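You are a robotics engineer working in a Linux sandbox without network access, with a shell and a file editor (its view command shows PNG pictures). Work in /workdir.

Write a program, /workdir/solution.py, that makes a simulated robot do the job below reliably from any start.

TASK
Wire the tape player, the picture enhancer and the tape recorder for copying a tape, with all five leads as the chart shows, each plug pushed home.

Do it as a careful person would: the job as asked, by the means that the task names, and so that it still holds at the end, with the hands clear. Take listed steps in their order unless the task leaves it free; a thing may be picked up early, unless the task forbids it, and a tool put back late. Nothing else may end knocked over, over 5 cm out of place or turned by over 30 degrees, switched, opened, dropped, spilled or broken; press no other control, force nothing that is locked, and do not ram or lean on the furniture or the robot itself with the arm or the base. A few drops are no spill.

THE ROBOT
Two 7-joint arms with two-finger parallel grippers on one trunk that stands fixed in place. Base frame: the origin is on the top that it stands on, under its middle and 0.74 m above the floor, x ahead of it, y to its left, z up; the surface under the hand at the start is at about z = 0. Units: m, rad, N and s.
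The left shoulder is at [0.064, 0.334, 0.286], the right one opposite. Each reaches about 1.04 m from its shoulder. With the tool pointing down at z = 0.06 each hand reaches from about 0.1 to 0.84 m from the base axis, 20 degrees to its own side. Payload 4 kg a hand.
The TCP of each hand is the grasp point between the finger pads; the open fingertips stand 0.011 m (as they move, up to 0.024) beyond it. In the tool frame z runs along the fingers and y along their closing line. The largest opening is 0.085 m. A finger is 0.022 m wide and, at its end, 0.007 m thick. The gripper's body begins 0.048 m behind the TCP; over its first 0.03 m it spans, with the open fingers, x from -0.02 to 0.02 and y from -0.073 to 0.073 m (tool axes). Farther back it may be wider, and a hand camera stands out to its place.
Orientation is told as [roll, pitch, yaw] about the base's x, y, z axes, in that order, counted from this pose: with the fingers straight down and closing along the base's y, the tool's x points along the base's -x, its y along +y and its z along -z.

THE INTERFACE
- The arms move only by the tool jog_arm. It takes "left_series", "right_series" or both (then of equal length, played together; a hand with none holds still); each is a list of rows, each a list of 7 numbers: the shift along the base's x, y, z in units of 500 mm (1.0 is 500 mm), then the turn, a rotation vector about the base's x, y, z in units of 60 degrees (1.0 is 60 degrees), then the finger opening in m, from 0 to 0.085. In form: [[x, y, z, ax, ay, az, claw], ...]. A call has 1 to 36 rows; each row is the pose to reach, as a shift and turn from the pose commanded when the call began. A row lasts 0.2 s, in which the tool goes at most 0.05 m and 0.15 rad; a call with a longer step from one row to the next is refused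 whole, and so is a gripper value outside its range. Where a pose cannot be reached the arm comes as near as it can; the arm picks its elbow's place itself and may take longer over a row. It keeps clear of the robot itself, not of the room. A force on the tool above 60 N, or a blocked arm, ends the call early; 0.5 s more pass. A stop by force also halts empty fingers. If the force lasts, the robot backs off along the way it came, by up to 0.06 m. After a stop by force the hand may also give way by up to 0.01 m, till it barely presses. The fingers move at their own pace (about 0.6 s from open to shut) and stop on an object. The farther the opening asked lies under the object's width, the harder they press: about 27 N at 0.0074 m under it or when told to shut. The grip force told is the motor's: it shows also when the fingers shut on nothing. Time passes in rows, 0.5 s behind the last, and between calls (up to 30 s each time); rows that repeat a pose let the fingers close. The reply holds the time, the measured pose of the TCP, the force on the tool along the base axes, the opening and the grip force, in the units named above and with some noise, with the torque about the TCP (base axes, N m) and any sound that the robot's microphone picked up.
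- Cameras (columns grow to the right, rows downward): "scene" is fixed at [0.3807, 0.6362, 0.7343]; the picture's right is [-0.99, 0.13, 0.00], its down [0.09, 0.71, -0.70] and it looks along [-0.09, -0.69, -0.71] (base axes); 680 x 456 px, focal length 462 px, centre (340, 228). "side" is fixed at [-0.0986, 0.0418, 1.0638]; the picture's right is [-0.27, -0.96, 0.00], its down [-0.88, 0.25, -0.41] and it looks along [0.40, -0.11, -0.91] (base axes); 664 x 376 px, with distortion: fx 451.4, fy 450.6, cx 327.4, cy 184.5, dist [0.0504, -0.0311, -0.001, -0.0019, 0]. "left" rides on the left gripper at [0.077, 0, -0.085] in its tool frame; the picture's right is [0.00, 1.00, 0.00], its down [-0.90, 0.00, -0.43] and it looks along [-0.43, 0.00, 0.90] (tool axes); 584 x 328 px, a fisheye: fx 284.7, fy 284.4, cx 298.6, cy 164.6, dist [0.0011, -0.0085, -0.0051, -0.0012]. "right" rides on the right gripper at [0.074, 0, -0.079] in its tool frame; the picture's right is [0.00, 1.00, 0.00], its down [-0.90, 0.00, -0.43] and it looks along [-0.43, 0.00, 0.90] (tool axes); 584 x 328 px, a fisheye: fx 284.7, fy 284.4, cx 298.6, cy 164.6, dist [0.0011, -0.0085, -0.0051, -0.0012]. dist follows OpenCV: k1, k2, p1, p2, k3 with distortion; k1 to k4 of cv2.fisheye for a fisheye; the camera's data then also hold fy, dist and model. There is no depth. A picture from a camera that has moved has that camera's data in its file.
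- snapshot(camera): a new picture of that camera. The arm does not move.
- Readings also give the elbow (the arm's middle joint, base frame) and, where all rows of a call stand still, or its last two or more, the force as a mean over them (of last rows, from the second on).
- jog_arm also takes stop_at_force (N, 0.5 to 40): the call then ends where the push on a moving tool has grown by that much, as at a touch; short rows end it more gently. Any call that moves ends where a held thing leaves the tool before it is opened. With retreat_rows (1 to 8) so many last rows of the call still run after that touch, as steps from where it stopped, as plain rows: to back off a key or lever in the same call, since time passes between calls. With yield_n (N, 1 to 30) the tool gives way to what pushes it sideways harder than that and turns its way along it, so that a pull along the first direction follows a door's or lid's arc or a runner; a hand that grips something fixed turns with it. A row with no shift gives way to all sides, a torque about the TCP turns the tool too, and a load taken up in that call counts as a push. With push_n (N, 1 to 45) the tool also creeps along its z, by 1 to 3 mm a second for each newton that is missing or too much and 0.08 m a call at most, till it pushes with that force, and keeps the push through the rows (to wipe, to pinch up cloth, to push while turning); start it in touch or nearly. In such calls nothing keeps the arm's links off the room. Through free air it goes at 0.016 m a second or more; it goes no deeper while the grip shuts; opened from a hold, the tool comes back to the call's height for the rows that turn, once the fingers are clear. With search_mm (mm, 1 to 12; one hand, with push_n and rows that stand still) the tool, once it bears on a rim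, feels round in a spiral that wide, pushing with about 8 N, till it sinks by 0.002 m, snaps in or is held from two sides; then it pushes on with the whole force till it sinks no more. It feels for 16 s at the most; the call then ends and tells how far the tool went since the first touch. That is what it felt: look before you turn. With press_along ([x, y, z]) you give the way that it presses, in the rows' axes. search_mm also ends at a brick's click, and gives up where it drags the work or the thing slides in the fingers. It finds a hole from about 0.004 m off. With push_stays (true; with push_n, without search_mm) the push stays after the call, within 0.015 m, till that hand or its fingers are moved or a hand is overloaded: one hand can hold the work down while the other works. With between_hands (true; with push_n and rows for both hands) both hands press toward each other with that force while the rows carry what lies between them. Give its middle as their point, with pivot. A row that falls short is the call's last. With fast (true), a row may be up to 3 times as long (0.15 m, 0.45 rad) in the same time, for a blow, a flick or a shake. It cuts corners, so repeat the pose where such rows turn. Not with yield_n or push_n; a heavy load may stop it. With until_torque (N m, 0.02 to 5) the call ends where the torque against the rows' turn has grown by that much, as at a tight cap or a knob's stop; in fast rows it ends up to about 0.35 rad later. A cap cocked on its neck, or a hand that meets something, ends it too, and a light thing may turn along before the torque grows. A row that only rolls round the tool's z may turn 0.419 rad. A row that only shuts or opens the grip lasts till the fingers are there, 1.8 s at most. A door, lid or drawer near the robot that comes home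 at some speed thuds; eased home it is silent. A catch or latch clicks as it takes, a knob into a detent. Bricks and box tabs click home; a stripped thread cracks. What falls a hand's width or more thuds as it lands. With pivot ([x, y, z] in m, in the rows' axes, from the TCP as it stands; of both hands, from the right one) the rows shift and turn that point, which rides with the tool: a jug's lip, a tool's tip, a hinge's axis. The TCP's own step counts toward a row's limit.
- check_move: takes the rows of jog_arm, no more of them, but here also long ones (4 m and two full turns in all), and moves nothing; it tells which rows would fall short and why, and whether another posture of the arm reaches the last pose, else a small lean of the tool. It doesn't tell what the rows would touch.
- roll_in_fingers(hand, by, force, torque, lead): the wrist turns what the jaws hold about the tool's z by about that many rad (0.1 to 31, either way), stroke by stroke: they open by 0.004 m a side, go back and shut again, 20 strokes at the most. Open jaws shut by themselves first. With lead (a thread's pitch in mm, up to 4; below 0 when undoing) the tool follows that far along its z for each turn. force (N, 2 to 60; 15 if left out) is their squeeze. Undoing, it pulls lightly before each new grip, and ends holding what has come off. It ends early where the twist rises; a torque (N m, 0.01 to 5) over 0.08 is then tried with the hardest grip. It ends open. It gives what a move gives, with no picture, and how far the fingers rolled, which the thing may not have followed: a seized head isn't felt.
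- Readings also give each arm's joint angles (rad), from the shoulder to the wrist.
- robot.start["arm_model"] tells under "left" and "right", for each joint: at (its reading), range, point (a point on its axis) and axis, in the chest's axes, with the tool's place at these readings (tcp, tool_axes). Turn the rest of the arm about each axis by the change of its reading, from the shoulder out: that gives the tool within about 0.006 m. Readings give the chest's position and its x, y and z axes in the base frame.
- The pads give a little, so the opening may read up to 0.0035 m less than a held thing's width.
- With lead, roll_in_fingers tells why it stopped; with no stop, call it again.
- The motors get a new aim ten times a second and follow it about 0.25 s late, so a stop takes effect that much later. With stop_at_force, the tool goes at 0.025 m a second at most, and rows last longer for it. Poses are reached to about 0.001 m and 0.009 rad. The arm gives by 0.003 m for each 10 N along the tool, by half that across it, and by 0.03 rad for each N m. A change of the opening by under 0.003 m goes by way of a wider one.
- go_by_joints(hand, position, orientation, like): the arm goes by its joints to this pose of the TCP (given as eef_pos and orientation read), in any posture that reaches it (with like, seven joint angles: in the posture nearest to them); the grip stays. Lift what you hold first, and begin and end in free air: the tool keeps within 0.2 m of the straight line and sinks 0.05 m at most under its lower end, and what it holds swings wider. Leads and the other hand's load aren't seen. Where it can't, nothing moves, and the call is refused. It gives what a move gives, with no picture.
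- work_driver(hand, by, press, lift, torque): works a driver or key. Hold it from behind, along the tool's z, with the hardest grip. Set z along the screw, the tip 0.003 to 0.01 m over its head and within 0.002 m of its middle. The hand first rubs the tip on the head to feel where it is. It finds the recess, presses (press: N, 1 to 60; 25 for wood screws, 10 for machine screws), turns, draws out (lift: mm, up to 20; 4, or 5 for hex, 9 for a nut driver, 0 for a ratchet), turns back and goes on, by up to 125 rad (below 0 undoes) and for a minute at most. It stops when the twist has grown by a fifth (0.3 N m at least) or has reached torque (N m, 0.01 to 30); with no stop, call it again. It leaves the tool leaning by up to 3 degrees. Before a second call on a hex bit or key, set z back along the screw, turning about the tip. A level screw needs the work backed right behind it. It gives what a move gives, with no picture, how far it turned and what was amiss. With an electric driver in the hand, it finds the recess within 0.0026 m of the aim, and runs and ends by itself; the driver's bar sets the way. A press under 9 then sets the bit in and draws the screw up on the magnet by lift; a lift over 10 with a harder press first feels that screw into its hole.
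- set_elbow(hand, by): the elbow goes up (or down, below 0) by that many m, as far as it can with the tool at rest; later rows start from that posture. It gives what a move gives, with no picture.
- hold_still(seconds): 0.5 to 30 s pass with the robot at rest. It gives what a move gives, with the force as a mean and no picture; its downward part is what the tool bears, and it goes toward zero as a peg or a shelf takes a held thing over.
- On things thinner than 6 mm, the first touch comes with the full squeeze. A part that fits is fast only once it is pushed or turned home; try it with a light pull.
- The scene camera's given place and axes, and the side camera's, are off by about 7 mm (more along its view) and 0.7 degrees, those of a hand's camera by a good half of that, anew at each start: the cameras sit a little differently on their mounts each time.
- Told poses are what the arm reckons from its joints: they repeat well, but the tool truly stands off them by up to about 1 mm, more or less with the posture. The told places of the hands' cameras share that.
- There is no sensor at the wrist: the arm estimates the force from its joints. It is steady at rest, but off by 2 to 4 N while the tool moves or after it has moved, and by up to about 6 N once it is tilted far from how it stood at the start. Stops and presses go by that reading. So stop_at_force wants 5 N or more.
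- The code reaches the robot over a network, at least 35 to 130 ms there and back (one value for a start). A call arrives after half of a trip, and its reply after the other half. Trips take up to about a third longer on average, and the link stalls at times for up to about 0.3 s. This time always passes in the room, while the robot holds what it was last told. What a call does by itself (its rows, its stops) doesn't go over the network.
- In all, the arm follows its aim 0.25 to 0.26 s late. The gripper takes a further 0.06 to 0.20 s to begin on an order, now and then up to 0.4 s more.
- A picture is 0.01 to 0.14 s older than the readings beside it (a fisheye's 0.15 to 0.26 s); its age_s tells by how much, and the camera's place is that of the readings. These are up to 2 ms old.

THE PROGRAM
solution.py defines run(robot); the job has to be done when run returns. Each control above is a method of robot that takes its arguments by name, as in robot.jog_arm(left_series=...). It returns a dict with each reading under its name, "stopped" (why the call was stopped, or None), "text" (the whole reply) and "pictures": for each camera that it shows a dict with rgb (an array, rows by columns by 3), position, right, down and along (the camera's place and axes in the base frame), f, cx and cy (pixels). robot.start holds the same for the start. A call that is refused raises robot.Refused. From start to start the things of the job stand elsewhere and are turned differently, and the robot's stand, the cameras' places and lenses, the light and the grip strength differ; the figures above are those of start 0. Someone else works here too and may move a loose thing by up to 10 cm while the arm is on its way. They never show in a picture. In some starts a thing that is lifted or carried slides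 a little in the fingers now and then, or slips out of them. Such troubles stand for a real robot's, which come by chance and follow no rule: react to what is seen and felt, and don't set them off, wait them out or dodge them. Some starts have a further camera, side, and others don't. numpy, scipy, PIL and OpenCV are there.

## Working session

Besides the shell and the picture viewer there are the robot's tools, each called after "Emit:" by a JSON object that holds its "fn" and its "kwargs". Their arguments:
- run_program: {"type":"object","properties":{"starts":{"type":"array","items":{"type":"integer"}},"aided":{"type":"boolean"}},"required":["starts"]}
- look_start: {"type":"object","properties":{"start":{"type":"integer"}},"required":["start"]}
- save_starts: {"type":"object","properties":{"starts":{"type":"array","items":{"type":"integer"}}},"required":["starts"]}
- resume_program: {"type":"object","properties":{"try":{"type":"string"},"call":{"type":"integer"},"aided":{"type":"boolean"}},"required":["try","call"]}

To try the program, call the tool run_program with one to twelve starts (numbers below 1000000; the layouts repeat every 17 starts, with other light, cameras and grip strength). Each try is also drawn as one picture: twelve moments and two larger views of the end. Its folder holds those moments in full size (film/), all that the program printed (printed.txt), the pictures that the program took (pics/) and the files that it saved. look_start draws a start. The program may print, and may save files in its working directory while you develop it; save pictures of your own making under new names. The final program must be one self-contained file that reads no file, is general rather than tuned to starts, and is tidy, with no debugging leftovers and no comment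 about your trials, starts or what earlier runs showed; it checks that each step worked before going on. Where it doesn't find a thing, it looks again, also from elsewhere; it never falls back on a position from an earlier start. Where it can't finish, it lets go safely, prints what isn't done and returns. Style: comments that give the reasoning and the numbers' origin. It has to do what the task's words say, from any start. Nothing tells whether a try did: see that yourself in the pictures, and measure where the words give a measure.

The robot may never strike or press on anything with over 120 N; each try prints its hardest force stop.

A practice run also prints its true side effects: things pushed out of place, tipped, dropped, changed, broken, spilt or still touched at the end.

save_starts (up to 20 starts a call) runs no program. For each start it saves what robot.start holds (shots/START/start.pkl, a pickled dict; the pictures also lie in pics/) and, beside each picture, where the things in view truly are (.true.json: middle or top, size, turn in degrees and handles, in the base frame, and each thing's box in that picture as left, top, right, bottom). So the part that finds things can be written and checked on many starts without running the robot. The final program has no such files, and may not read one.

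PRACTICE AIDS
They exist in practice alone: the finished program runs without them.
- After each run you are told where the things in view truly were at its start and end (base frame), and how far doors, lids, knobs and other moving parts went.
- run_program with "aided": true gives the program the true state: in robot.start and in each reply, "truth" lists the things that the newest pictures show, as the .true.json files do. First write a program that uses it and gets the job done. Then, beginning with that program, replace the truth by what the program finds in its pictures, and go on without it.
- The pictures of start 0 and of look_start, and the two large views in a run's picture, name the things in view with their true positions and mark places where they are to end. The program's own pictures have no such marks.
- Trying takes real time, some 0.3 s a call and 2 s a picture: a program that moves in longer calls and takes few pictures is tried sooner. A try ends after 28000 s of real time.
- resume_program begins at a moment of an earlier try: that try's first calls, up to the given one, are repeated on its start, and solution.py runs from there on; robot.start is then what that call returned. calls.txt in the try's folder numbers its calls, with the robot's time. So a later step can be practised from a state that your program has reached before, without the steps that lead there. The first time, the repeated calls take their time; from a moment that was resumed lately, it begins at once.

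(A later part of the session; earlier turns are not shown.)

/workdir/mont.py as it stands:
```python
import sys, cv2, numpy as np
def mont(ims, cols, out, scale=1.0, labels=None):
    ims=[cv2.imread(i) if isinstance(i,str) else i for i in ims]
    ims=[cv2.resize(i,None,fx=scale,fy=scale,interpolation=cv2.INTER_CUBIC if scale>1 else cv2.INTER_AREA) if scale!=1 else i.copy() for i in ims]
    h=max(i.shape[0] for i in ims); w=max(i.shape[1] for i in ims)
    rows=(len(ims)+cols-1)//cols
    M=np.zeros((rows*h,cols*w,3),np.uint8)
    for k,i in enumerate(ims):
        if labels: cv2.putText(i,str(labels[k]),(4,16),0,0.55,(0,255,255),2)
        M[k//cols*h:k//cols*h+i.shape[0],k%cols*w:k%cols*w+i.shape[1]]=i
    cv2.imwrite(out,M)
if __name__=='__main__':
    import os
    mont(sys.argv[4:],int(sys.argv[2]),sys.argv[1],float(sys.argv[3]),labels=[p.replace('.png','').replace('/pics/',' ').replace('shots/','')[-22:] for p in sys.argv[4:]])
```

View /workdir/tmp/a.png

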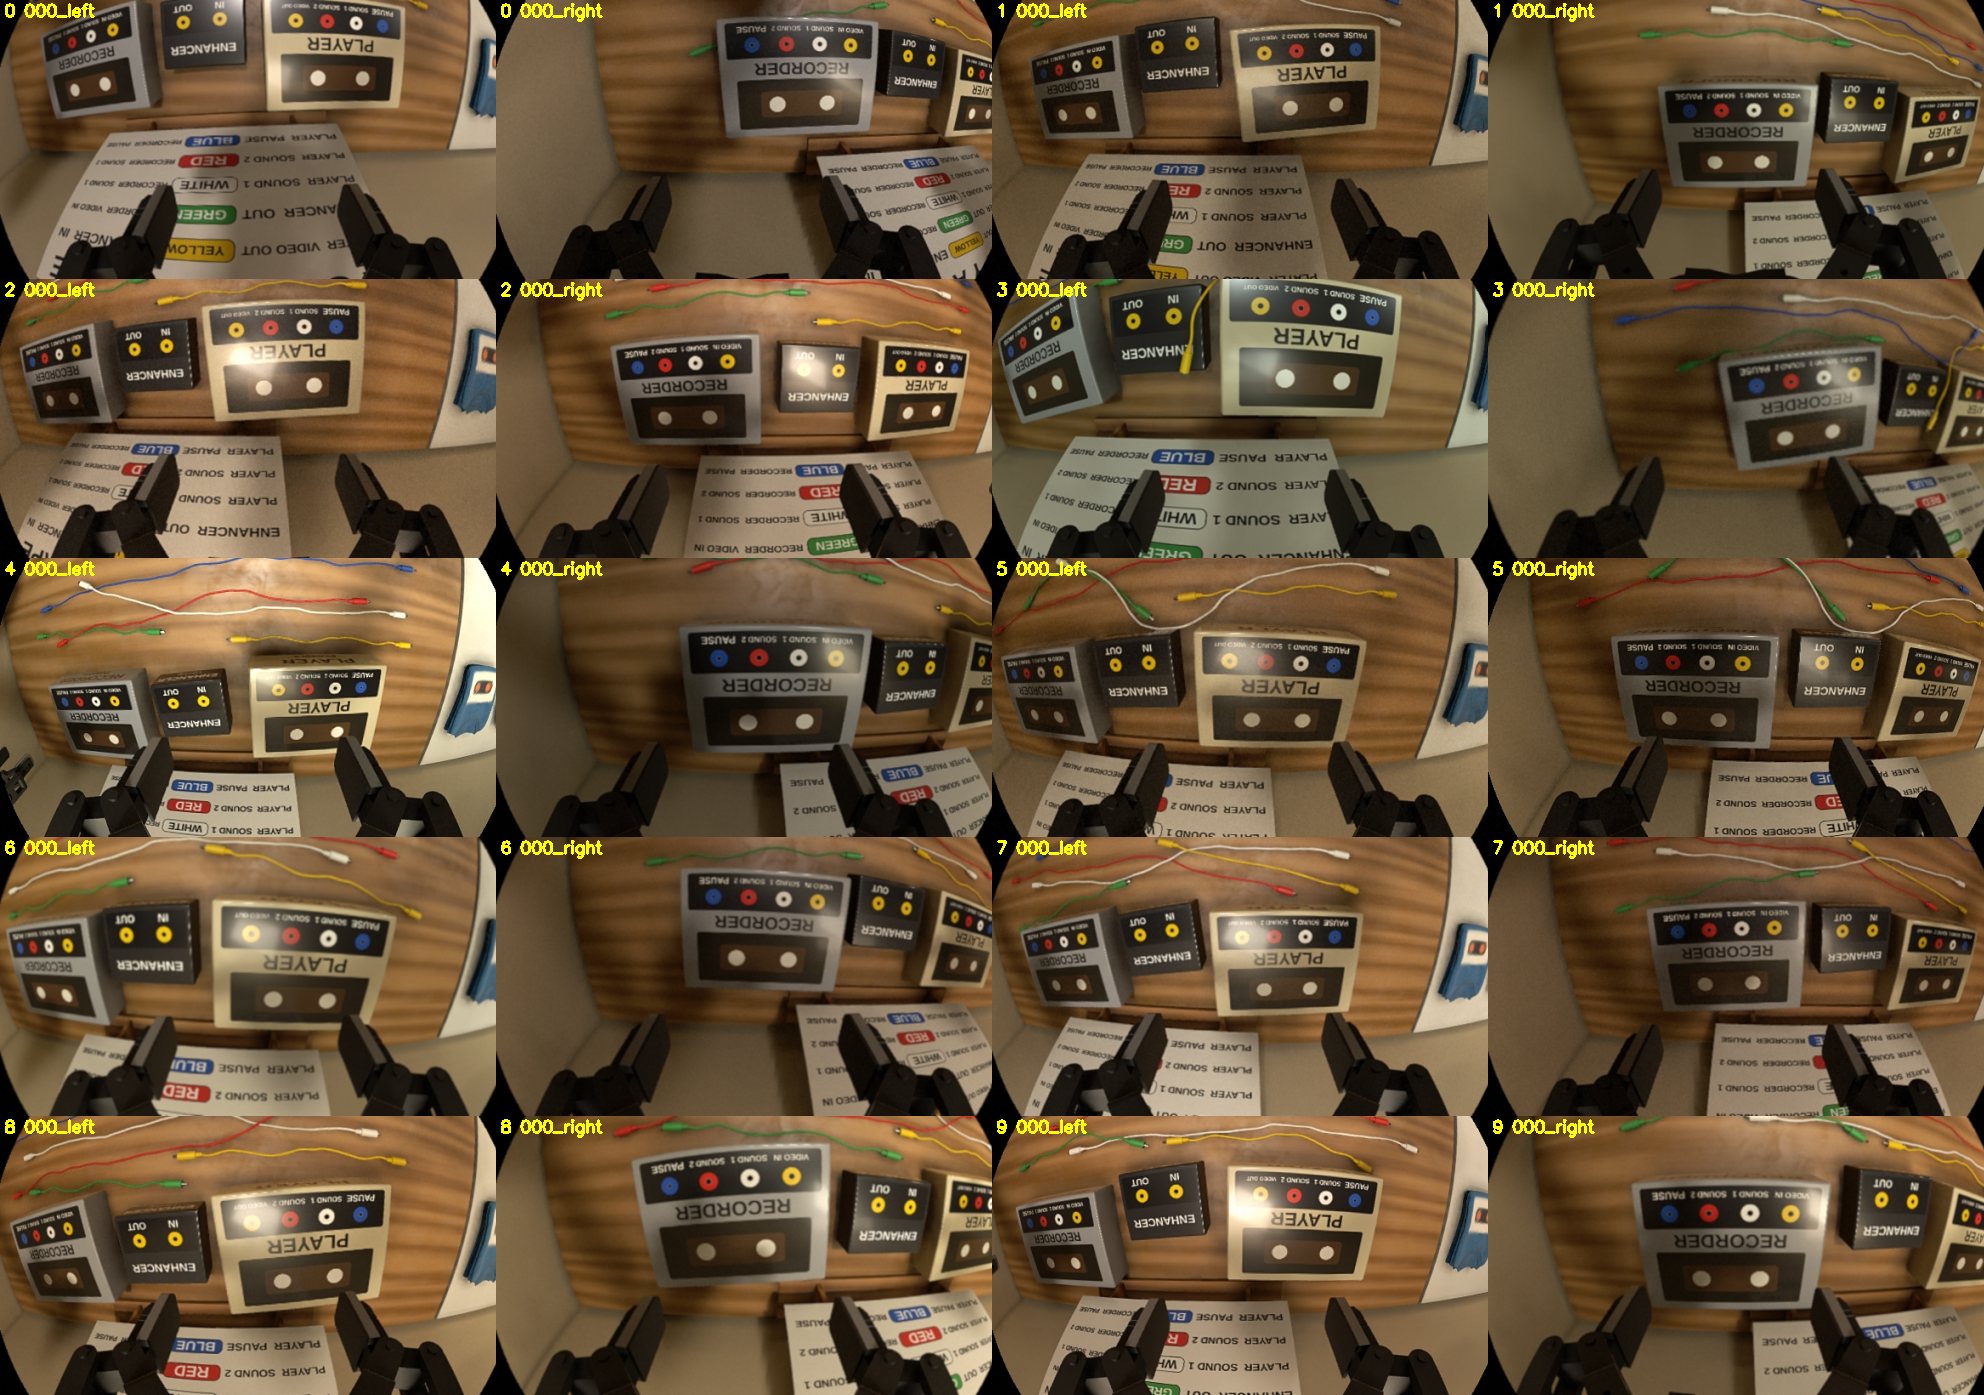

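```bash
cd /workdir; python3 -c "
import json,glob,pickle,numpy as np
for s in range(20):
    T={}
    for f in glob.glob(f'shots/{s}/pics/*.true.json'):
        for t in json.load(open(f))['things']:
            if 'tape' in t['name']: print(s,f[-18:],t)
for s in range(20):
    d=pickle.load(open(f'shots/{s}/start.pkl','rb'))
    print(s,d['left_joint angles'],d['right_joint angles'])
"
cat > solution.py <<'E'
import numpy as np, pickle
from scipy.spatial.transform import Rotation as Rot
R0=np.diag([-1.,1,-1])
def run(robot):
    st=robot.start
    cmd={h:[np.array(st[h+'_eef_pos']),Rot.from_euler('xyz',st[h+'_orientation']).as_matrix()@R0] for h in('left','right')}
    log=[]
    def go(h,p,R,g=0.085,**kw):
        p0,Rc=cmd[h]; d=np.array(p)-p0; rv=Rot.from_matrix(R@Rc.T).as_rotvec()
        n=int(max(2,np.ceil(np.linalg.norm(d)/0.04),np.ceil(np.linalg.norm(rv)/0.14)))
        rows=[list(d*k/n/0.5)+list(rv*k/n/np.radians(60))+[g] for k in list(range(1,n+1))+[n,n]]
        r=robot.jog_arm(**{h+'_series':rows},**kw); cmd[h]=[np.array(p),R]
        print(r['text']); print(r.keys(), r['pictures'].keys())
        log.append(r)
        return r
    print(st.get('truth'))
    Ry=lambda a:Rot.from_euler('y',a,degrees=True).as_matrix()
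    Rz=lambda a:Rot.from_euler('z',a,degrees=True).as_matrix()
    go('left',[0.33,0.2,0.3],R0)
    go('right',[0.33,-0.3,0.3],R0)
    go('left',[0.33,0.2,0.3],Ry(25)@R0)
    go('left',[0.40,0.15,0.12],R0)
    go('left',[0.40,0.15,0.10],R0,0.0)
    go('left',[0.30,0.35,0.12],R0)
    go('left',[0.26,0.34,0.06],Rz(90)@R0)
    go('left',[0.26,0.34,0.04],R0,0.06)
    go('left',[0.30,0.35,0.12],R0)
    go('right',[0.23,-0.46,0.12],R0)
    go('right',[0.26,-0.46,0.04],R0)
    r=robot.snapshot(camera='right'); print(r.keys(), r['text'])
    pickle.dump(log,open('log.pkl','wb'))
E
```

```text
1 000_side.true.json {'name': 'tape recorder', 'centre': [0.462, -0.285, 0.038], 'size': [0.25, 0.19, 0.075], 'yaw': -90.0, 'tilt': 0, 'foot_top_z': [0.0, 0.075], 'box': [321, 80, 436, 176]}
1 00_scene.true.json {'name': 'tape recorder', 'centre': [0.462, -0.285, 0.038], 'size': [0.25, 0.19, 0.075], 'yaw': -90.0, 'tilt': 0, 'foot_top_z': [0.0, 0.075], 'box': [259, 106, 342, 192]}
1 00_right.true.json {'name': 'tape recorder', 'centre': [0.462, -0.285, 0.038], 'size': [0.25, 0.19, 0.075], 'yaw': -90.0, 'tilt': 0, 'foot_top_z': [0.0, 0.075], 'box': [199, 91, 390, 219]}
1 000_left.true.json {'name': 'tape recorder', 'centre': [0.462, -0.285, 0.038], 'size': [0.25, 0.19, 0.075], 'yaw': -90.0, 'tilt': 0, 'foot_top_z': [0.0, 0.075], 'box': [34, 34, 189, 164]}
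2 000_side.true.json {'name': 'tape player', 'centre': [0.411, 0.255, 0.038], 'size': [0.25, 0.19, 0.075], 'yaw': -86.0, 'tilt': 0, 'foot_top_z': [0.0, 0.075], 'box': [143, 189, 289, 292]}
2 00_scene.true.json {'name': 'tape player', 'centre': [0.411, 0.255, 0.038], 'size': [0.25, 0.19, 0.075], 'yaw': -86.0, 'tilt': 0, 'foot_top_z': [0.0, 0.075], 'box': [215, 252, 348, 417]}
2 00_right.true.json {'name': 'tape player', 'centre': [0.411, 0.255, 0.038], 'size': [0.25, 0.19, 0.075], 'yaw': -86.0, 'tilt': 0, 'foot_top_z': [0.0, 0.075], 'box': [416, 55, 563, 191]}
2 000_left.true.json {'name': 'tape player', 'centre': [0.411, 0.255, 0.038], 'size': [0.25, 0.19, 0.075], 'yaw': -86.0, 'tilt': 0, 'foot_top_z': [0.0, 0.075], 'box': [232, 19, 440, 169]}
4 000_side.true.json {'name': 'tape recorder', 'centre': [0.525, -0.235, 0.038], 'size': [0.25, 0.19, 0.075], 'yaw': -89.0, 'tilt': 0, 'foot_top_z': [0.0, 0.075], 'box': [247, 126, 339, 179]}
4 00_scene.true.json {'name': 'tape recorder', 'centre': [0.525, -0.235, 0.038], 'size': [0.25, 0.19, 0.075], 'yaw': -89.0, 'tilt': 0, 'foot_top_z': [0.0, 0.075], 'box': [190, 111, 292, 214]}
4 00_right.true.json {'name': 'tape recorder', 'centre': [0.525, -0.235, 0.038], 'size': [0.25, 0.19, 0.075], 'yaw': -89.0, 'tilt': 0, 'foot_top_z': [0.0, 0.075], 'box': [214, 73, 444, 228]}
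4 000_left.true.json {'name': 'tape recorder', 'centre': [0.525, -0.235, 0.038], 'size': [0.25, 0.19, 0.075], 'yaw': -89.0, 'tilt': 0, 'foot_top_z': [0.0, 0.075], 'box': [57, 128, 191, 241]}
5 000_side.true.json {'name': 'tape player', 'centre': [0.507, 0.206, 0.038], 'size': [0.25, 0.19, 0.075], 'yaw': -92.0, 'tilt': 0, 'foot_top_z': [0.0, 0.075], 'box': [203, 198, 298, 253]}
5 00_scene.true.json {'name': 'tape player', 'centre': [0.507, 0.206, 0.038], 'size': [0.25, 0.19, 0.075], 'yaw': -92.0, 'tilt': 0, 'foot_top_z': [0.0, 0.075], 'box': [210, 233, 321, 356]}
5 00_right.true.json {'name': 'tape player', 'centre': [0.507, 0.206, 0.038], 'size': [0.25, 0.19, 0.075], 'yaw': -92.0, 'tilt': 0, 'foot_top_z': [0.0, 0.075], 'box': [438, 84, 580, 222]}
5 000_left.true.json {'name': 'tape player', 'centre': [0.507, 0.206, 0.038], 'size': [0.25, 0.19, 0.075], 'yaw': -92.0, 'tilt': 0, 'foot_top_z': [0.0, 0.075], 'box': [237, 77, 442, 224]}
6 000_side.true.json {'name': 'tape player', 'centre': [0.512, 0.151, 0.038], 'size': [0.25, 0.19, 0.075], 'yaw': -93.0, 'tilt': 0, 'foot_top_z': [0.0, 0.075], 'box': [171, 175, 314, 292]}
6 00_scene.true.json {'name': 'tape player', 'centre': [0.512, 0.151, 0.038], 'size': [0.25, 0.19, 0.075], 'yaw': -93.0, 'tilt': 0, 'foot_top_z': [0.0, 0.075], 'box': [120, 129, 258, 244]}
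6 00_right.true.json {'name': 'tape player', 'centre': [0.512, 0.151, 0.038], 'size': [0.25, 0.19, 0.075], 'yaw': -93.0, 'tilt': 0, 'foot_top_z': [0.0, 0.075], 'box': [470, 50, 599, 182]}
6 000_left.true.json {'name': 'tape player', 'centre': [0.512, 0.151, 0.038], 'size': [0.25, 0.19, 0.075], 'yaw': -93.0, 'tilt': 0, 'foot_top_z': [0.0, 0.075], 'box': [248, 68, 467, 229]}
7 000_side.true.json {'name': 'tape recorder', 'centre': [0.494, -0.186, 0.038], 'size': [0.25, 0.19, 0.075], 'yaw': -88.0, 'tilt': 0, 'foot_top_z': [0.0, 0.075], 'box': [270, 118, 349, 167]}
7 00_scene.true.json {'name': 'tape recorder', 'centre': [0.494, -0.186, 0.038], 'size': [0.25, 0.19, 0.075], 'yaw': -88.0, 'tilt': 0, 'foot_top_z': [0.0, 0.075], 'box': [398, 153, 528, 262]}
7 00_right.true.json {'name': 'tape recorder', 'centre': [0.494, -0.186, 0.038], 'size': [0.25, 0.19, 0.075], 'yaw': -88.0, 'tilt': 0, 'foot_top_z': [0.0, 0.075], 'box': [184, 70, 377, 206]}
7 000_left.true.json {'name': 'tape recorder', 'centre': [0.494, -0.186, 0.038], 'size': [0.25, 0.19, 0.075], 'yaw': -88.0, 'tilt': 0, 'foot_top_z': [0.0, 0.075], 'box': [31, 79, 171, 206]}
8 000_side.true.json {'name': 'tape recorder', 'centre': [0.511, -0.247, 0.038], 'size': [0.25, 0.19, 0.075], 'yaw': -86.0, 'tilt': 0, 'foot_top_z': [0.0, 0.075], 'box': [258, 139, 375, 204]}
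8 00_scene.true.json {'name': 'tape recorder', 'centre': [0.511, -0.247, 0.038], 'size': [0.25, 0.19, 0.075], 'yaw': -86.0, 'tilt': 0, 'foot_top_z': [0.0, 0.075], 'box': [292, 104, 383, 190]}
8 00_right.true.json {'name': 'tape recorder', 'centre': [0.511, -0.247, 0.038], 'size': [0.25, 0.19, 0.075], 'yaw': -86.0, 'tilt': 0, 'foot_top_z': [0.0, 0.075], 'box': [153, 32, 400, 201]}
8 000_left.true.json {'name': 'tape recorder', 'centre': [0.511, -0.247, 0.038], 'size': [0.25, 0.19, 0.075], 'yaw': -86.0, 'tilt': 0, 'foot_top_z': [0.0, 0.075], 'box': [12, 84, 156, 232]}
9 000_side.true.json {'name': 'tape recorder', 'centre': [0.518, -0.3, 0.038], 'size': [0.25, 0.19, 0.075], 'yaw': -90.0, 'tilt': 0, 'foot_top_z': [0.0, 0.075], 'box': [198, 154, 282, 210]}
9 00_scene.true.json {'name': 'tape recorder', 'centre': [0.518, -0.3, 0.038], 'size': [0.25, 0.19, 0.075], 'yaw': -90.0, 'tilt': 0, 'foot_top_z': [0.0, 0.075], 'box': [254, 87, 353, 164]}
9 00_right.true.json {'name': 'tape recorder', 'centre': [0.518, -0.3, 0.038], 'size': [0.25, 0.19, 0.075], 'yaw': -90.0, 'tilt': 0, 'foot_top_z': [0.0, 0.075], 'box': [167, 71, 406, 225]}
9 000_left.true.json {'name': 'tape recorder', 'centre': [0.518, -0.3, 0.038], 'size': [0.25, 0.19, 0.075], 'yaw': -90.0, 'tilt': 0, 'foot_top_z': [0.0, 0.075], 'box': [25, 77, 165, 203]}
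10 000_side.true.json {'name': 'tape player', 'centre': [0.508, 0.268, 0.038], 'size': [0.25, 0.19, 0.075], 'yaw': -98.0, 'tilt': 0, 'foot_top_z': [0.0, 0.075], 'box': [239, 192, 326, 252]}
10 00_scene.true.json {'name': 'tape player', 'centre': [0.508, 0.268, 0.038], 'size': [0.25, 0.19, 0.075], 'yaw': -98.0, 'tilt': 0, 'foot_top_z': [0.0, 0.075], 'box': [204, 207, 355, 346]}
10 00_right.true.json {'name': 'tape player', 'centre': [0.508, 0.268, 0.038], 'size': [0.25, 0.19, 0.075], 'yaw': -98.0, 'tilt': 0, 'foot_top_z': [0.0, 0.075], 'box': [442, 72, 575, 206]}
10 000_left.true.json {'name': 'tape player', 'centre': [0.508, 0.268, 0.038], 'size': [0.25, 0.19, 0.075], 'yaw': -98.0, 'tilt': 0, 'foot_top_z': [0.0, 0.075], 'box': [241, 87, 437, 239]}
11 000_side.true.json {'name': 'tape recorder', 'centre': [0.488, -0.252, 0.038], 'size': [0.25, 0.19, 0.075], 'yaw': -90.0, 'tilt': 0, 'foot_top_z': [0.0, 0.075], 'box': [287, 140, 362, 171]}
11 00_scene.true.json {'name': 'tape recorder', 'centre': [0.488, -0.252, 0.038], 'size': [0.25, 0.19, 0.075], 'yaw': -90.0, 'tilt': 0, 'foot_top_z': [0.0, 0.075], 'box': [237, 104, 324, 190]}
11 00_right.true.json {'name': 'tape recorder', 'centre': [0.488, -0.252, 0.038], 'size': [0.25, 0.19, 0.075], 'yaw': -90.0, 'tilt': 0, 'foot_top_z': [0.0, 0.075], 'box': [161, 75, 358, 212]}
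11 000_left.true.json {'name': 'tape recorder', 'centre': [0.488, -0.252, 0.038], 'size': [0.25, 0.19, 0.075], 'yaw': -90.0, 'tilt': 0, 'foot_top_z': [0.0, 0.075], 'box': [18, 74, 147, 194]}
12 000_side.true.json {'name': 'tape player', 'centre': [0.518, 0.22, 0.038], 'size': [0.25, 0.19, 0.075], 'yaw': -90.0, 'tilt': 0, 'foot_top_z': [0.0, 0.075], 'box': [174, 98, 280, 185]}
12 00_scene.true.json {'name': 'tape player', 'centre': [0.518, 0.22, 0.038], 'size': [0.25, 0.19, 0.075], 'yaw': -90.0, 'tilt': 0, 'foot_top_z': [0.0, 0.075], 'box': [197, 227, 340, 389]}
12 00_right.true.json {'name': 'tape player', 'centre': [0.518, 0.22, 0.038], 'size': [0.25, 0.19, 0.075], 'yaw': -90.0, 'tilt': 0, 'foot_top_z': [0.0, 0.075], 'box': [453, 114, 571, 223]}
12 000_left.true.json {'name': 'tape player', 'centre': [0.518, 0.22, 0.038], 'size': [0.25, 0.19, 0.075], 'yaw': -90.0, 'tilt': 0, 'foot_top_z': [0.0, 0.075], 'box': [248, 82, 446, 222]}
13 000_side.true.json {'name': 'tape recorder', 'centre': [0.5, -0.255, 0.038], 'size': [0.25, 0.19, 0.075], 'yaw': -90.0, 'tilt': 0, 'foot_top_z': [0.0, 0.076], 'box': [262, 142, 362, 193]}
13 00_scene.true.json {'name': 'tape recorder', 'centre': [0.5, -0.255, 0.038], 'size': [0.25, 0.19, 0.075], 'yaw': -90.0, 'tilt': 0, 'foot_top_z': [0.0, 0.076], 'box': [404, 177, 541, 304]}
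13 00_right.true.json {'name': 'tape recorder', 'centre': [0.5, -0.255, 0.038], 'size': [0.25, 0.19, 0.075], 'yaw': -90.0, 'tilt': 0, 'foot_top_z': [0.0, 0.076], 'box': [155, 29, 385, 180]}
13 000_left.true.json {'name': 'tape recorder', 'centre': [0.5, -0.255, 0.038], 'size': [0.25, 0.19, 0.075], 'yaw': -90.0, 'tilt': 0, 'foot_top_z': [0.0, 0.076], 'box': [22, 79, 154, 199]}
14 000_side.true.json {'name': 'tape player', 'centre': [0.46, 0.318, 0.038], 'size': [0.25, 0.19, 0.075], 'yaw': -89.0, 'tilt': 0, 'foot_top_z': [0.0, 0.075], 'box': [153, 187, 284, 256]}
14 00_scene.true.json {'name': 'tape player', 'centre': [0.46, 0.318, 0.038], 'size': [0.25, 0.19, 0.075], 'yaw': -89.0, 'tilt': 0, 'foot_top_z': [0.0, 0.075], 'box': [178, 217, 301, 348]}
14 00_right.true.json {'name': 'tape player', 'centre': [0.46, 0.318, 0.038], 'size': [0.25, 0.19, 0.075], 'yaw': -89.0, 'tilt': 0, 'foot_top_z': [0.0, 0.075], 'box': [433, 94, 576, 231]}
14 000_left.true.json {'name': 'tape player', 'centre': [0.46, 0.318, 0.038], 'size': [0.25, 0.19, 0.075], 'yaw': -89.0, 'tilt': 0, 'foot_top_z': [0.0, 0.075], 'box': [162, 55, 402, 211]}
15 000_side.true.json {'name': 'tape recorder', 'centre': [0.441, -0.286, 0.038], 'size': [0.25, 0.19, 0.075], 'yaw': -91.0, 'tilt': 0, 'foot_top_z': [0.0, 0.075], 'box': [299, 153, 357, 185]}
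15 00_scene.true.json {'name': 'tape recorder', 'centre': [0.441, -0.286, 0.038], 'size': [0.25, 0.19, 0.075], 'yaw': -91.0, 'tilt': 0, 'foot_top_z': [0.0, 0.075], 'box': [206, 103, 300, 201]}
15 00_right.true.json {'name': 'tape recorder', 'centre': [0.441, -0.286, 0.038], 'size': [0.25, 0.19, 0.075], 'yaw': -91.0, 'tilt': 0, 'foot_top_z': [0.0, 0.075], 'box': [258, -6, 487, 158]}
15 000_left.true.json {'name': 'tape recorder', 'centre': [0.441, -0.286, 0.038], 'size': [0.25, 0.19, 0.075], 'yaw': -91.0, 'tilt': 0, 'foot_top_z': [0.0, 0.075], 'box': [31, 16, 191, 154]}
16 000_side.true.json {'name': 'tape recorder', 'centre': [0.517, -0.256, 0.038], 'size': [0.25, 0.19, 0.075], 'yaw': -89.0, 'tilt': 0, 'foot_top_z': [0.0, 0.075], 'box': [369, 107, 472, 195]}
16 00_scene.true.json {'name': 'tape recorder', 'centre': [0.517, -0.256, 0.038], 'size': [0.25, 0.19, 0.075], 'yaw': -89.0, 'tilt': 0, 'foot_top_z': [0.0, 0.075], 'box': [258, 105, 350, 181]}
16 00_right.true.json {'name': 'tape recorder', 'centre': [0.517, -0.256, 0.038], 'size': [0.25, 0.19, 0.075], 'yaw': -89.0, 'tilt': 0, 'foot_top_z': [0.0, 0.075], 'box': [192, 56, 406, 197]}
16 000_left.true.json {'name': 'tape recorder', 'centre': [0.517, -0.256, 0.038], 'size': [0.25, 0.19, 0.075], 'yaw': -89.0, 'tilt': 0, 'foot_top_z': [0.0, 0.075], 'box': [24, 95, 147, 208]}
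18 000_side.true.json {'name': 'tape player', 'centre': [0.458, 0.157, 0.038], 'size': [0.25, 0.19, 0.075], 'yaw': -84.0, 'tilt': 0, 'foot_top_z': [0.0, 0.075], 'box': [197, 98, 297, 181]}
18 00_scene.true.json {'name': 'tape player', 'centre': [0.458, 0.157, 0.038], 'size': [0.25, 0.19, 0.075], 'yaw': -84.0, 'tilt': 0, 'foot_top_z': [0.0, 0.075], 'box': [240, 199, 362, 354]}
18 00_right.true.json {'name': 'tape player', 'centre': [0.458, 0.157, 0.038], 'size': [0.25, 0.19, 0.075], 'yaw': -84.0, 'tilt': 0, 'foot_top_z': [0.0, 0.075], 'box': [469, 36, 599, 176]}
18 000_left.true.json {'name': 'tape player', 'centre': [0.458, 0.157, 0.038], 'size': [0.25, 0.19, 0.075], 'yaw': -84.0, 'tilt': 0, 'foot_top_z': [0.0, 0.075], 'box': [203, 28, 446, 204]}
0 [0.834, 0.562, 0.229, 0.892, -0.122, 1.698, 2.485] [0.641, 0.23, 1.136, 1.618, -0.211, 1.428, -2.625]
1 [0.557, 0.419, -0.087, 1.143, 0.035, 1.58, 2.505] [1.983, -0.518, 1.243, 1.796, 0.489, 1.532, 2.335]
2 [-0.19, 0.199, -0.653, 1.553, 0.124, 1.431, 2.67] [0.433, 0.204, -0.305, 1.461, 0.063, 1.484, 2.407]
3 [0.464, 0.703, -0.286, 0.895, 0.183, 1.562, 2.452] [0.452, 0.29, 1.021, 1.6, -0.25, 1.391, -2.548]
4 [0.276, 0.15, -0.41, 1.52, 0.061, 1.484, 2.454] [-0.679, 0.663, -1.419, 1.585, 0.658, 1.466, 2.36]
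5 [-0.112, 0.346, -0.768, 1.527, 0.243, 1.367, 2.466] [-0.077, 0.295, -0.654, 1.55, 0.182, 1.36, 2.545]
6 [0.274, 0.429, -0.438, 1.433, 0.183, 1.318, 2.419] [-0.71, 0.628, -1.412, 1.391, 0.621, 1.621, 2.513]
7 [-0.232, 0.265, -0.803, 1.503, 0.192, 1.454, 2.567] [-0.127, 0.305, -0.761, 1.44, 0.209, 1.48, 2.512]
8 [0.052, 0.368, -0.602, 1.536, 0.213, 1.304, 2.463] [-0.374, 0.515, -0.972, 1.482, 0.429, 1.368, 2.519]
9 [0.361, 0.393, -0.321, 1.283, 0.124, 1.485, 2.471] [-0.726, 0.557, -1.286, 1.653, 0.548, 1.353, 2.498]
10 [-0.632, 0.429, -1.365, 1.649, 0.426, 1.41, 2.356] [-0.021, 0.314, -0.661, 1.396, 0.19, 1.496, 2.51]
11 [-0.26, 0.309, -0.906, 1.449, 0.241, 1.501, 2.501] [-0.517, 0.419, -1.276, 1.571, 0.403, 1.45, 2.356]
12 [-0.094, 0.344, -0.763, 1.492, 0.241, 1.4, 2.461] [-0.766, 0.379, -1.463, 1.564, 0.377, 1.536, 2.44]
13 [-0.056, 0.284, -0.654, 1.414, 0.171, 1.501, 2.55] [-0.422, 0.553, -1.122, 1.4, 0.496, 1.489, 2.464]
14 [1.03, 0.433, 1.497, 1.784, -0.443, 1.346, -2.574] [0.611, 0.288, -0.155, 1.538, 0.044, 1.323, 2.367]
15 [0.534, 0.442, -0.157, 1.093, 0.066, 1.613, 2.468] [0.742, 0.461, 1.271, 1.578, -0.443, 1.431, -2.58]
16 [-0.187, 0.257, -0.752, 1.443, 0.175, 1.51, 2.58] [-0.604, 0.586, -1.325, 1.456, 0.56, 1.534, 2.443]
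17 [0.604, 0.508, -0.152, 0.983, 0.073, 1.655, 2.41] [0.005, 0.103, 0.511, 1.585, -0.051, 1.464, -2.634]
18 [0.129, 0.386, -0.543, 1.497, 0.204, 1.314, 2.45] [-0.826, 0.579, -1.501, 1.524, 0.578, 1.571, 2.482]
19 [2.11, -0.574, 1.22, 1.689, 0.538, 1.658, 2.244] [0.166, 0.363, -0.506, 1.393, 0.175, 1.431, 2.471]
```

Emit:
{"fn": "run_program", "kwargs": {"starts": [12], "aided": true}}

```text
start 12: the program ran to its end; ended at 23 s after 12 calls; force stops 0; side effects: none; picture: runs/002_start12/film.png
truly, at the start (base frame, m): yellow lead middle [0.363, 0.226, 0.002]; yellow plug middle [0.353, 0.397, 0.007], turned 7.0 degrees; yellow plug middle [0.373, 0.054, 0.007], turned 8.0 degrees; green lead middle [0.388, -0.181, 0.002]; green plug middle [0.393, -0.009, 0.007], turned 3.0 degrees; green plug middle [0.382, -0.352, 0.007], turned 2.0 degrees; white lead middle [0.318, 0.107, 0.002]; white plug middle [0.312, 0.438, 0.007], turned 8.0 degrees; white plug middle [0.325, -0.225, 0.006], turned 2.0 degrees; red lead middle [0.221, 0.012, 0.003]; red plug middle [0.258, 0.341, 0.006], turned -4.0 degrees; red plug middle [0.192, -0.317, 0.006], turned 177.0 degrees; blue lead middle [0.2, -0.066, 0.002]; blue plug middle [0.136, 0.328, 0.007], turned 12.0 degrees; blue plug middle [0.225, -0.457, 0.006], turned -14.0 degrees; tape player middle [0.518, 0.22, 0.038], turned -90.0 degrees
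truly, at the end (base frame, m): yellow lead middle [0.363, 0.226, 0.002]; yellow plug middle [0.353, 0.397, 0.007], turned 7.0 degrees; yellow plug middle [0.373, 0.054, 0.007], turned 8.0 degrees; green lead middle [0.388, -0.181, 0.002]; green plug middle [0.393, -0.009, 0.007], turned 3.0 degrees; green plug middle [0.382, -0.352, 0.007], turned 2.0 degrees; white lead middle [0.318, 0.107, 0.002]; white plug middle [0.312, 0.438, 0.007], turned 8.0 degrees; white plug middle [0.325, -0.225, 0.006], turned 2.0 degrees; red lead middle [0.221, 0.012, 0.003]; red plug middle [0.258, 0.341, 0.006], turned -4.0 degrees; red plug middle [0.192, -0.317, 0.006], turned 177.0 degrees; blue lead middle [0.2, -0.066, 0.002]; blue plug middle [0.136, 0.328, 0.007], turned 12.0 degrees; blue plug middle [0.225, -0.457, 0.006], turned -14.0 degrees; tape player middle [0.518, 0.22, 0.038], turned -90.0 degrees
or arm so far: 41 N
stops so far: 1
stopped in row 7 (right hand): the arm was blocked (upper arm on something outside); the commanded pose is now the measured one
dict_keys(['stopped', 'text', 'time', 'left_eef_pos', 'left_orientation', 'left_wrist_force', 'left_ft_torque', 'left_finger_gap', 'left_grip_force', 'left_joint angles', 'left_elbow', 'right_eef_pos', 'right_orientation', 'right_wrist_force', 'right_ft_torque', 'right_finger_gap', 'right_grip_force', 'right_joint angles', 'right_elbow', "right joints allow a turn about the tool's z of", 'the right upper arm leant on something, up to 43 N', 'chest position', 'chest axes', 'hardest press of base, trunk or arm so far', 'stops so far', 'stopped in row 7 (right hand)', 'truth', 'pictures']) dict_keys([])
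time: 22.6
left_eef_pos: [0.3128, 0.3524, 0.1465]
left_orientation: [0.007, 0.009, 0.398]
left_wrist_force: [0.6, 1.7, -1.6]
left_ft_torque: [-0.16, 0.23, 0.26]
left_finger_gap: 0.0851
left_grip_force: 0.0
left_joint angles: [-1.098, 0.902, -1.728, 2.297, 0.948, 1.251, 1.599]
left_elbow: [0.1972, 0.6259, 0.552]
right_eef_pos: [0.2695, -0.4315, 0.1086]
right_orientation: [-0.017, 0.014, -0.004]
right_wrist_force: [-0.1, 0.1, -0.2]
right_ft_torque: [-0.13, 0.09, 0.01]
right_finger_gap: 0.0851
right_grip_force: 0.2
right_joint angles: [-1.4, 0.644, -1.386, 2.421, 0.932, 0.855, 2.463]
right_elbow: [0.0921, -0.5761, 0.6261]
right joints allow a turn about the tool's z of: [6.283, -1.396]
the right upper arm leant on something, up to 24 N
chest position: [-0.0, 0.0002, 0.2857]
chest axes: [[1.0, 0.0, 0.0001], [0.0, 1.0, -0.0002], [-0.0001, 0.0002, 1.0]]
hardest press of base, trunk or arm so far: 41 N
stops so far: 2
stopped in row 4 (right hand): the arm was blocked (upper arm on something outside); the commanded pose is now the measured one
dict_keys(['stopped', 'text', 'time', 'left_eef_pos', 'left_orientation', 'left_wrist_force', 'left_ft_torque', 'left_finger_gap', 'left_grip_force', 'left_joint angles', 'left_elbow', 'right_eef_pos', 'right_orientation', 'right_wrist_force', 'right_ft_torque', 'right_finger_gap', 'right_grip_force', 'right_joint angles', 'right_elbow', "right joints allow a turn about the tool's z of", 'the right upper arm leant on something, up to 24 N', 'chest position', 'chest axes', 'hardest press of base, trunk or arm so far', 'stops so far', 'stopped in row 4 (right hand)', 'truth', 'pictures']) dict_keys([])
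dict_keys(['stopped', 'text', 'taken', 'truth', 'pictures']) taken
```

```bash
cd /workdir; ls runs runs/002_start12 runs/002_start12/*/; cat runs/002_start12/calls.txt | cut -c1-200; grep -v "dict_keys\|chest\|torque\|grip_force" runs/002_start12/printed.txt | cut -c1-220 | tail -n +2 | head -150
```

```text
runs:
002_start12

runs/002_start12:
calls.txt
film
film.png
log.pkl
pics
printed.txt
solution.py

runs/002_start12/film/:
00_0s.png
01_0s.png
02_5s.png
03_5s.png
04_11s.png
05_11s.png
06_17s.png
07_17s.png
08_23s.png
09_23s.png
10_23s.png
11_23s.png

runs/002_start12/pics/:
000_left.json
000_left.png
000_right.json
000_right.png
000_scene.json
000_scene.png
000_side.json
000_side.png
016_right.json
016_right.png
1 1.6 s jog_arm
2 3.3 s jog_arm
3 5.1 s jog_arm
4 7.1 s jog_arm
5 8.5 s jog_arm
6 10.7 s jog_arm
7 14.9 s jog_arm
8 16.9 s jog_arm
9 18.6 s jog_arm
10 21.4 s jog_arm
11 22.6 s jog_arm
12 22.8 s snapshot
time: 1.6
left_eef_pos: [0.3301, 0.1994, 0.2999]
left_orientation: [0.002, -0.003, 0.002]
left_wrist_force: [0.6, -0.6, 1.2]
left_mean force: [0.28, -0.09, 0.3]
left_finger_gap: 0.0851
left_joint angles: [-0.319, 0.028, -0.778, 1.866, 0.023, 1.253, 2.674]
left_elbow: [0.065, 0.3392, 0.7072]
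right_eef_pos: [0.3961, -0.2341, 0.3612]
right_orientation: [0.0, 0.0, 0.0]
right_wrist_force: [-0.6, -0.3, -0.3]
right_mean force: [-0.43, -0.24, -0.36]
right_finger_gap: 0.0851
right_joint angles: [-0.766, 0.379, -1.463, 1.564, 0.377, 1.536, 2.438]
right_elbow: [0.16, -0.4419, 0.6789]
left joints allow a turn about the tool's z of: [0.349, -5.76]
time: 3.3
left_eef_pos: [0.3301, 0.1993, 0.2999]
left_orientation: [0.002, -0.003, 0.002]
left_wrist_force: [0.8, -0.4, 1.2]
left_mean force: [0.51, -0.38, 0.94]
left_finger_gap: 0.0851
left_joint angles: [-0.319, 0.03, -0.778, 1.864, 0.024, 1.255, 2.674]
left_elbow: [0.065, 0.3392, 0.7072]
right_eef_pos: [0.3299, -0.3002, 0.2997]
right_orientation: [0.002, 0.0, 0.0]
right_wrist_force: [1.2, 1.5, 0.5]
right_mean force: [0.94, 1.45, 0.01]
right_finger_gap: 0.0851
right_joint angles: [-1.337, 0.386, -1.838, 1.922, 0.382, 1.342, 2.529]
right_elbow: [0.082, -0.4821, 0.6779]
right joints allow a turn about the tool's z of: [6.109, -1.571]
time: 5.1
left_eef_pos: [0.3303, 0.2003, 0.2999]
left_orientation: [0.0, 0.438, 0.002]
left_wrist_force: [0.8, 1.4, 1.1]
left_mean force: [0.69, 1.32, 1.51]
left_finger_gap: 0.0851
left_joint angles: [-0.218, 0.401, -0.756, 1.593, 0.047, 1.63, 2.585]
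left_elbow: [0.2151, 0.3719, 0.6751]
right_eef_pos: [0.3301, -0.3, 0.2998]
right_orientation: [0.0, 0.0, 0.0]
right_wrist_force: [1.0, 1.4, 0.2]
right_mean force: [0.97, 1.39, 0.34]
right_finger_gap: 0.0851
right_joint angles: [-1.335, 0.386, -1.836, 1.922, 0.382, 1.342, 2.529]
right_elbow: [0.083, -0.481, 0.6778]
left joints allow a turn about the tool's z of: [1.571, -6.109]
time: 7.1
left_eef_pos: [0.3994, 0.1493, 0.1199]
left_orientation: [-0.004, 0.0, 0.004]
left_wrist_force: [2.0, 1.1, 0.1]
left_mean force: [1.78, 0.5, -0.75]
left_finger_gap: 0.0851
left_joint angles: [0.044, 0.522, -0.609, 1.974, 0.419, 0.771, 2.241]
left_elbow: [0.2669, 0.3269, 0.6519]
right_eef_pos: [0.33, -0.3001, 0.2998]
right_orientation: [0.0, 0.0, 0.0]
right_wrist_force: [1.4, 1.3, 0.1]
right_mean force: [1.36, 1.34, 0.19]
right_finger_gap: 0.0851
right_joint angles: [-1.335, 0.386, -1.838, 1.922, 0.382, 1.342, 2.529]
right_elbow: [0.0821, -0.4818, 0.678]
left joints allow a turn about the tool's z of: [1.571, -6.283]
time: 8.5
left_eef_pos: [0.4001, 0.1497, 0.1]
left_orientation: [-0.004, 0.003, -0.002]
left_wrist_force: [0.9, 0.3, 0.1]
left_mean force: [1.12, 0.63, -0.24]
left_finger_gap: 0.0
left_joint angles: [0.065, 0.56, -0.585, 1.993, 0.454, 0.721, 2.217]
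left_elbow: [0.281, 0.3219, 0.6441]
right_eef_pos: [0.3301, -0.3, 0.2998]
right_orientation: [0.0, 0.0, 0.0]
right_wrist_force: [1.2, 1.0, 0.2]
right_mean force: [1.15, 1.08, 0.19]
right_finger_gap: 0.0851
right_joint angles: [-1.335, 0.386, -1.838, 1.922, 0.382, 1.342, 2.529]
right_elbow: [0.0832, -0.4808, 0.6781]
left joints allow a turn about the tool's z of: [1.571, -6.283]
time: 10.7
left_eef_pos: [0.2996, 0.3498, 0.1197]
left_orientation: [0.002, 0.0, -0.003]
left_wrist_force: [2.1, 0.3, -1.2]
left_mean force: [1.15, 0.58, -0.1]
left_finger_gap: 0.0851
left_joint angles: [-0.686, 0.264, -0.707, 2.395, 0.323, 0.569, 2.866]
left_elbow: [0.1371, 0.402, 0.6931]
right_eef_pos: [0.3301, -0.3, 0.2998]
right_orientation: [0.0, 0.0, 0.0]
right_wrist_force: [1.4, 0.8, -0.4]
right_mean force: [1.39, 0.78, -0.49]
right_finger_gap: 0.0851
right_joint angles: [-1.335, 0.386, -1.838, 1.922, 0.382, 1.342, 2.529]
right_elbow: [0.0831, -0.482, 0.678]
left joints allow a turn about the tool's z of: [1.571, -6.283]
time: 14.9
left_eef_pos: [0.2715, 0.3426, 0.0755]
left_orientation: [0.004, 0.004, 1.183]
left_wrist_force: [0.6, -0.2, 1.3]
left_finger_gap: 0.0851
left_joint angles: [-0.976, 0.925, -1.504, 2.529, 1.203, 1.019, 0.536]
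left_elbow: [0.2369, 0.612, 0.5439]
left hand out of reach, approached as far as the arm can: row 10 (row 10: joint 4 at its end (1 is at the shoulder); short by 0.007 m and 0.122 rad)
right_eef_pos: [0.3301, -0.3, 0.2998]
right_orientation: [0.0, 0.0, 0.0]
right_wrist_force: [1.8, 0.9, -0.5]
right_finger_gap: 0.0851
right_joint angles: [-1.335, 0.386, -1.838, 1.922, 0.382, 1.342, 2.529]
right_elbow: [0.0831, -0.482, 0.678]
left joints allow a turn about the tool's z of: [2.793, -4.189]
time: 16.9
left_eef_pos: [0.2735, 0.3419, 0.0658]
left_orientation: [0.007, 0.008, 0.396]
left_wrist_force: [0.5, 4.7, 1.9]
left_finger_gap: 0.0605
left_joint angles: [-0.942, 0.993, -1.503, 2.529, 1.25, 1.073, 1.264]
left_elbow: [0.2559, 0.6189, 0.521]
left hand out of reach, approached as far as the arm can: row 7 (row 7: joint 4 at its end (1 is at the shoulder); short by 0.003 m and 0.14 rad)
right_eef_pos: [0.3301, -0.3, 0.2998]
right_orientation: [0.0, 0.0, 0.0]
right_wrist_force: [1.7, 0.7, -0.5]
right_finger_gap: 0.0851
right_joint angles: [-1.335, 0.386, -1.838, 1.922, 0.382, 1.342, 2.529]
right_elbow: [0.0831, -0.482, 0.678]
left joints allow a turn about the tool's z of: [1.92, -4.887]
time: 18.6
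left_eef_pos: [0.3129, 0.3522, 0.1465]
left_orientation: [0.007, 0.009, 0.398]
left_wrist_force: [0.4, -0.4, -0.2]
left_mean force: [0.36, -0.34, 0.58]
left_finger_gap: 0.0851
left_joint angles: [-1.098, 0.902, -1.728, 2.297, 0.948, 1.251, 1.599]
left_elbow: [0.1972, 0.6259, 0.552]
right_eef_pos: [0.3301, -0.3, 0.2998]
right_orientation: [0.0, 0.0, 0.0]
right_wrist_force: [1.3, 1.1, -0.8]
right_mean force: [1.33, 1.04, -0.75]
right_finger_gap: 0.0851
right_joint angles: [-1.335, 0.386, -1.838, 1.922, 0.382, 1.342, 2.529]
right_elbow: [0.0831, -0.482, 0.678]
left joints allow a turn about the tool's z of: [1.92, -5.76]
time: 21.4
left_eef_pos: [0.3129, 0.3524, 0.1466]
left_orientation: [0.007, 0.009, 0.398]
left_wrist_force: [0.9, 2.0, -0.7]
left_finger_gap: 0.0851
left_joint angles: [-1.098, 0.902, -1.728, 2.297, 0.949, 1.251, 1.599]
left_elbow: [0.1972, 0.6259, 0.552]
right_eef_pos: [0.2502, -0.4278, 0.159]
```

View /workdir/runs/002_start12/film.png

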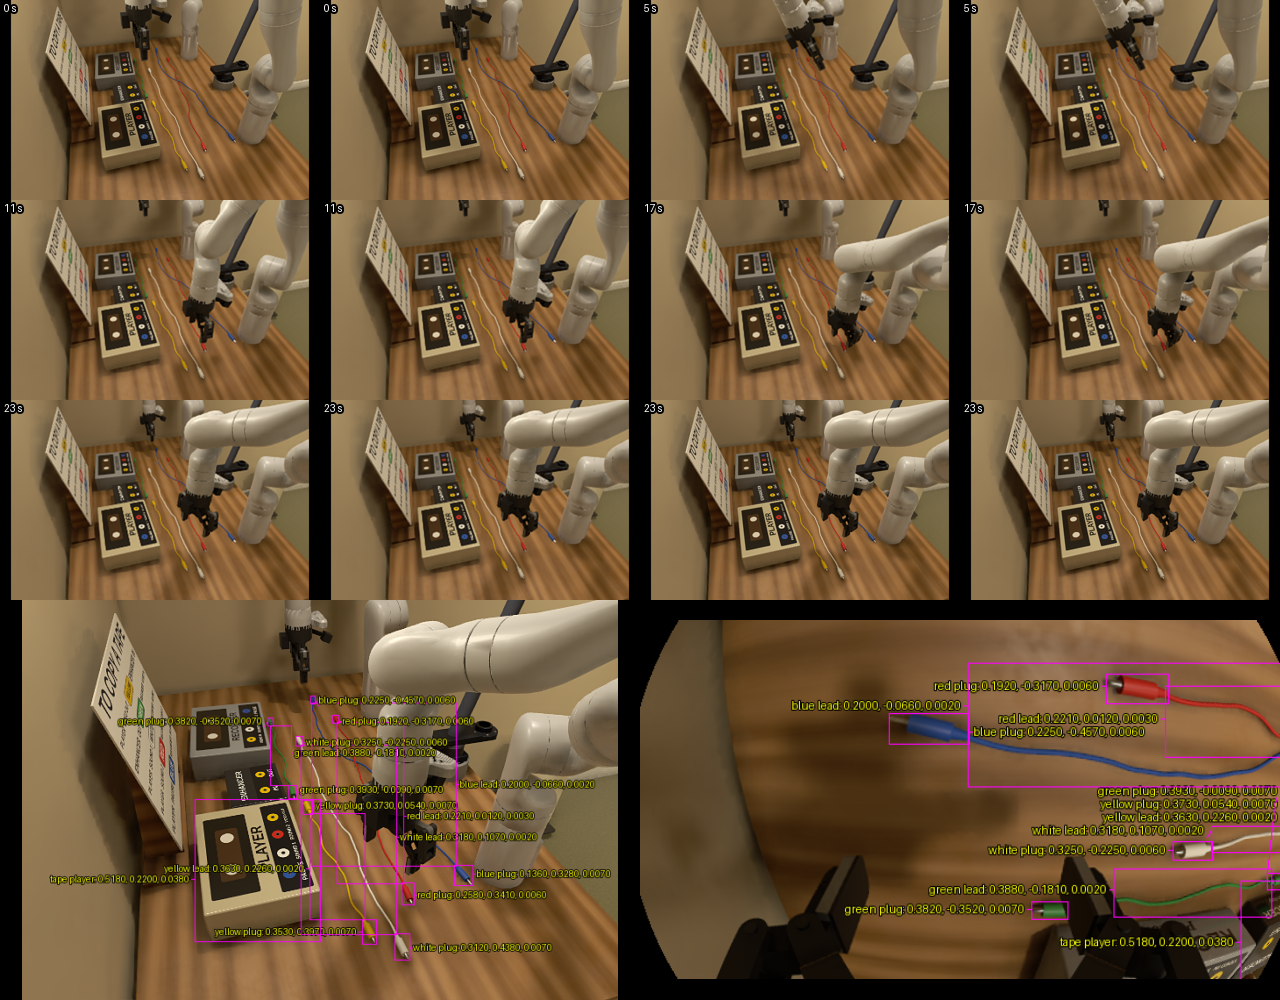

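```bash
cd /workdir; python3 mont.py tmp/a.png 1 3 runs/002_start12/pics/016_right.png; python3 mont.py tmp/b.png 2 1.5 runs/002_start12/film/04_11s.png runs/002_start12/film/06_17s.png runs/002_start12/film/02_5s.png shots/13/pics/000_scene.png;  grep -v "dict_keys\|chest\|torque\|grip_force" runs/002_start12/printed.txt | cut -c1-220 | tail -n 42|head -20
```

```text
right_wrist_force: [1.3, 1.1, -0.8]
right_mean force: [1.33, 1.04, -0.75]
right_finger_gap: 0.0851
right_joint angles: [-1.335, 0.386, -1.838, 1.922, 0.382, 1.342, 2.529]
right_elbow: [0.0831, -0.482, 0.678]
left joints allow a turn about the tool's z of: [1.92, -5.76]
time: 21.4
left_eef_pos: [0.3129, 0.3524, 0.1466]
left_orientation: [0.007, 0.009, 0.398]
left_wrist_force: [0.9, 2.0, -0.7]
left_finger_gap: 0.0851
left_joint angles: [-1.098, 0.902, -1.728, 2.297, 0.949, 1.251, 1.599]
left_elbow: [0.1972, 0.6259, 0.552]
right_eef_pos: [0.2502, -0.4278, 0.159]
right_orientation: [-0.012, 0.009, 0.005]
right_wrist_force: [-1.0, 0.6, -0.6]
right_finger_gap: 0.0851
right_joint angles: [-1.669, 0.6, -1.703, 2.381, 0.74, 1.007, 2.623]
right_elbow: [0.025, -0.5601, 0.636]
right joints allow a turn about the tool's z of: [6.283, -1.396]
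```

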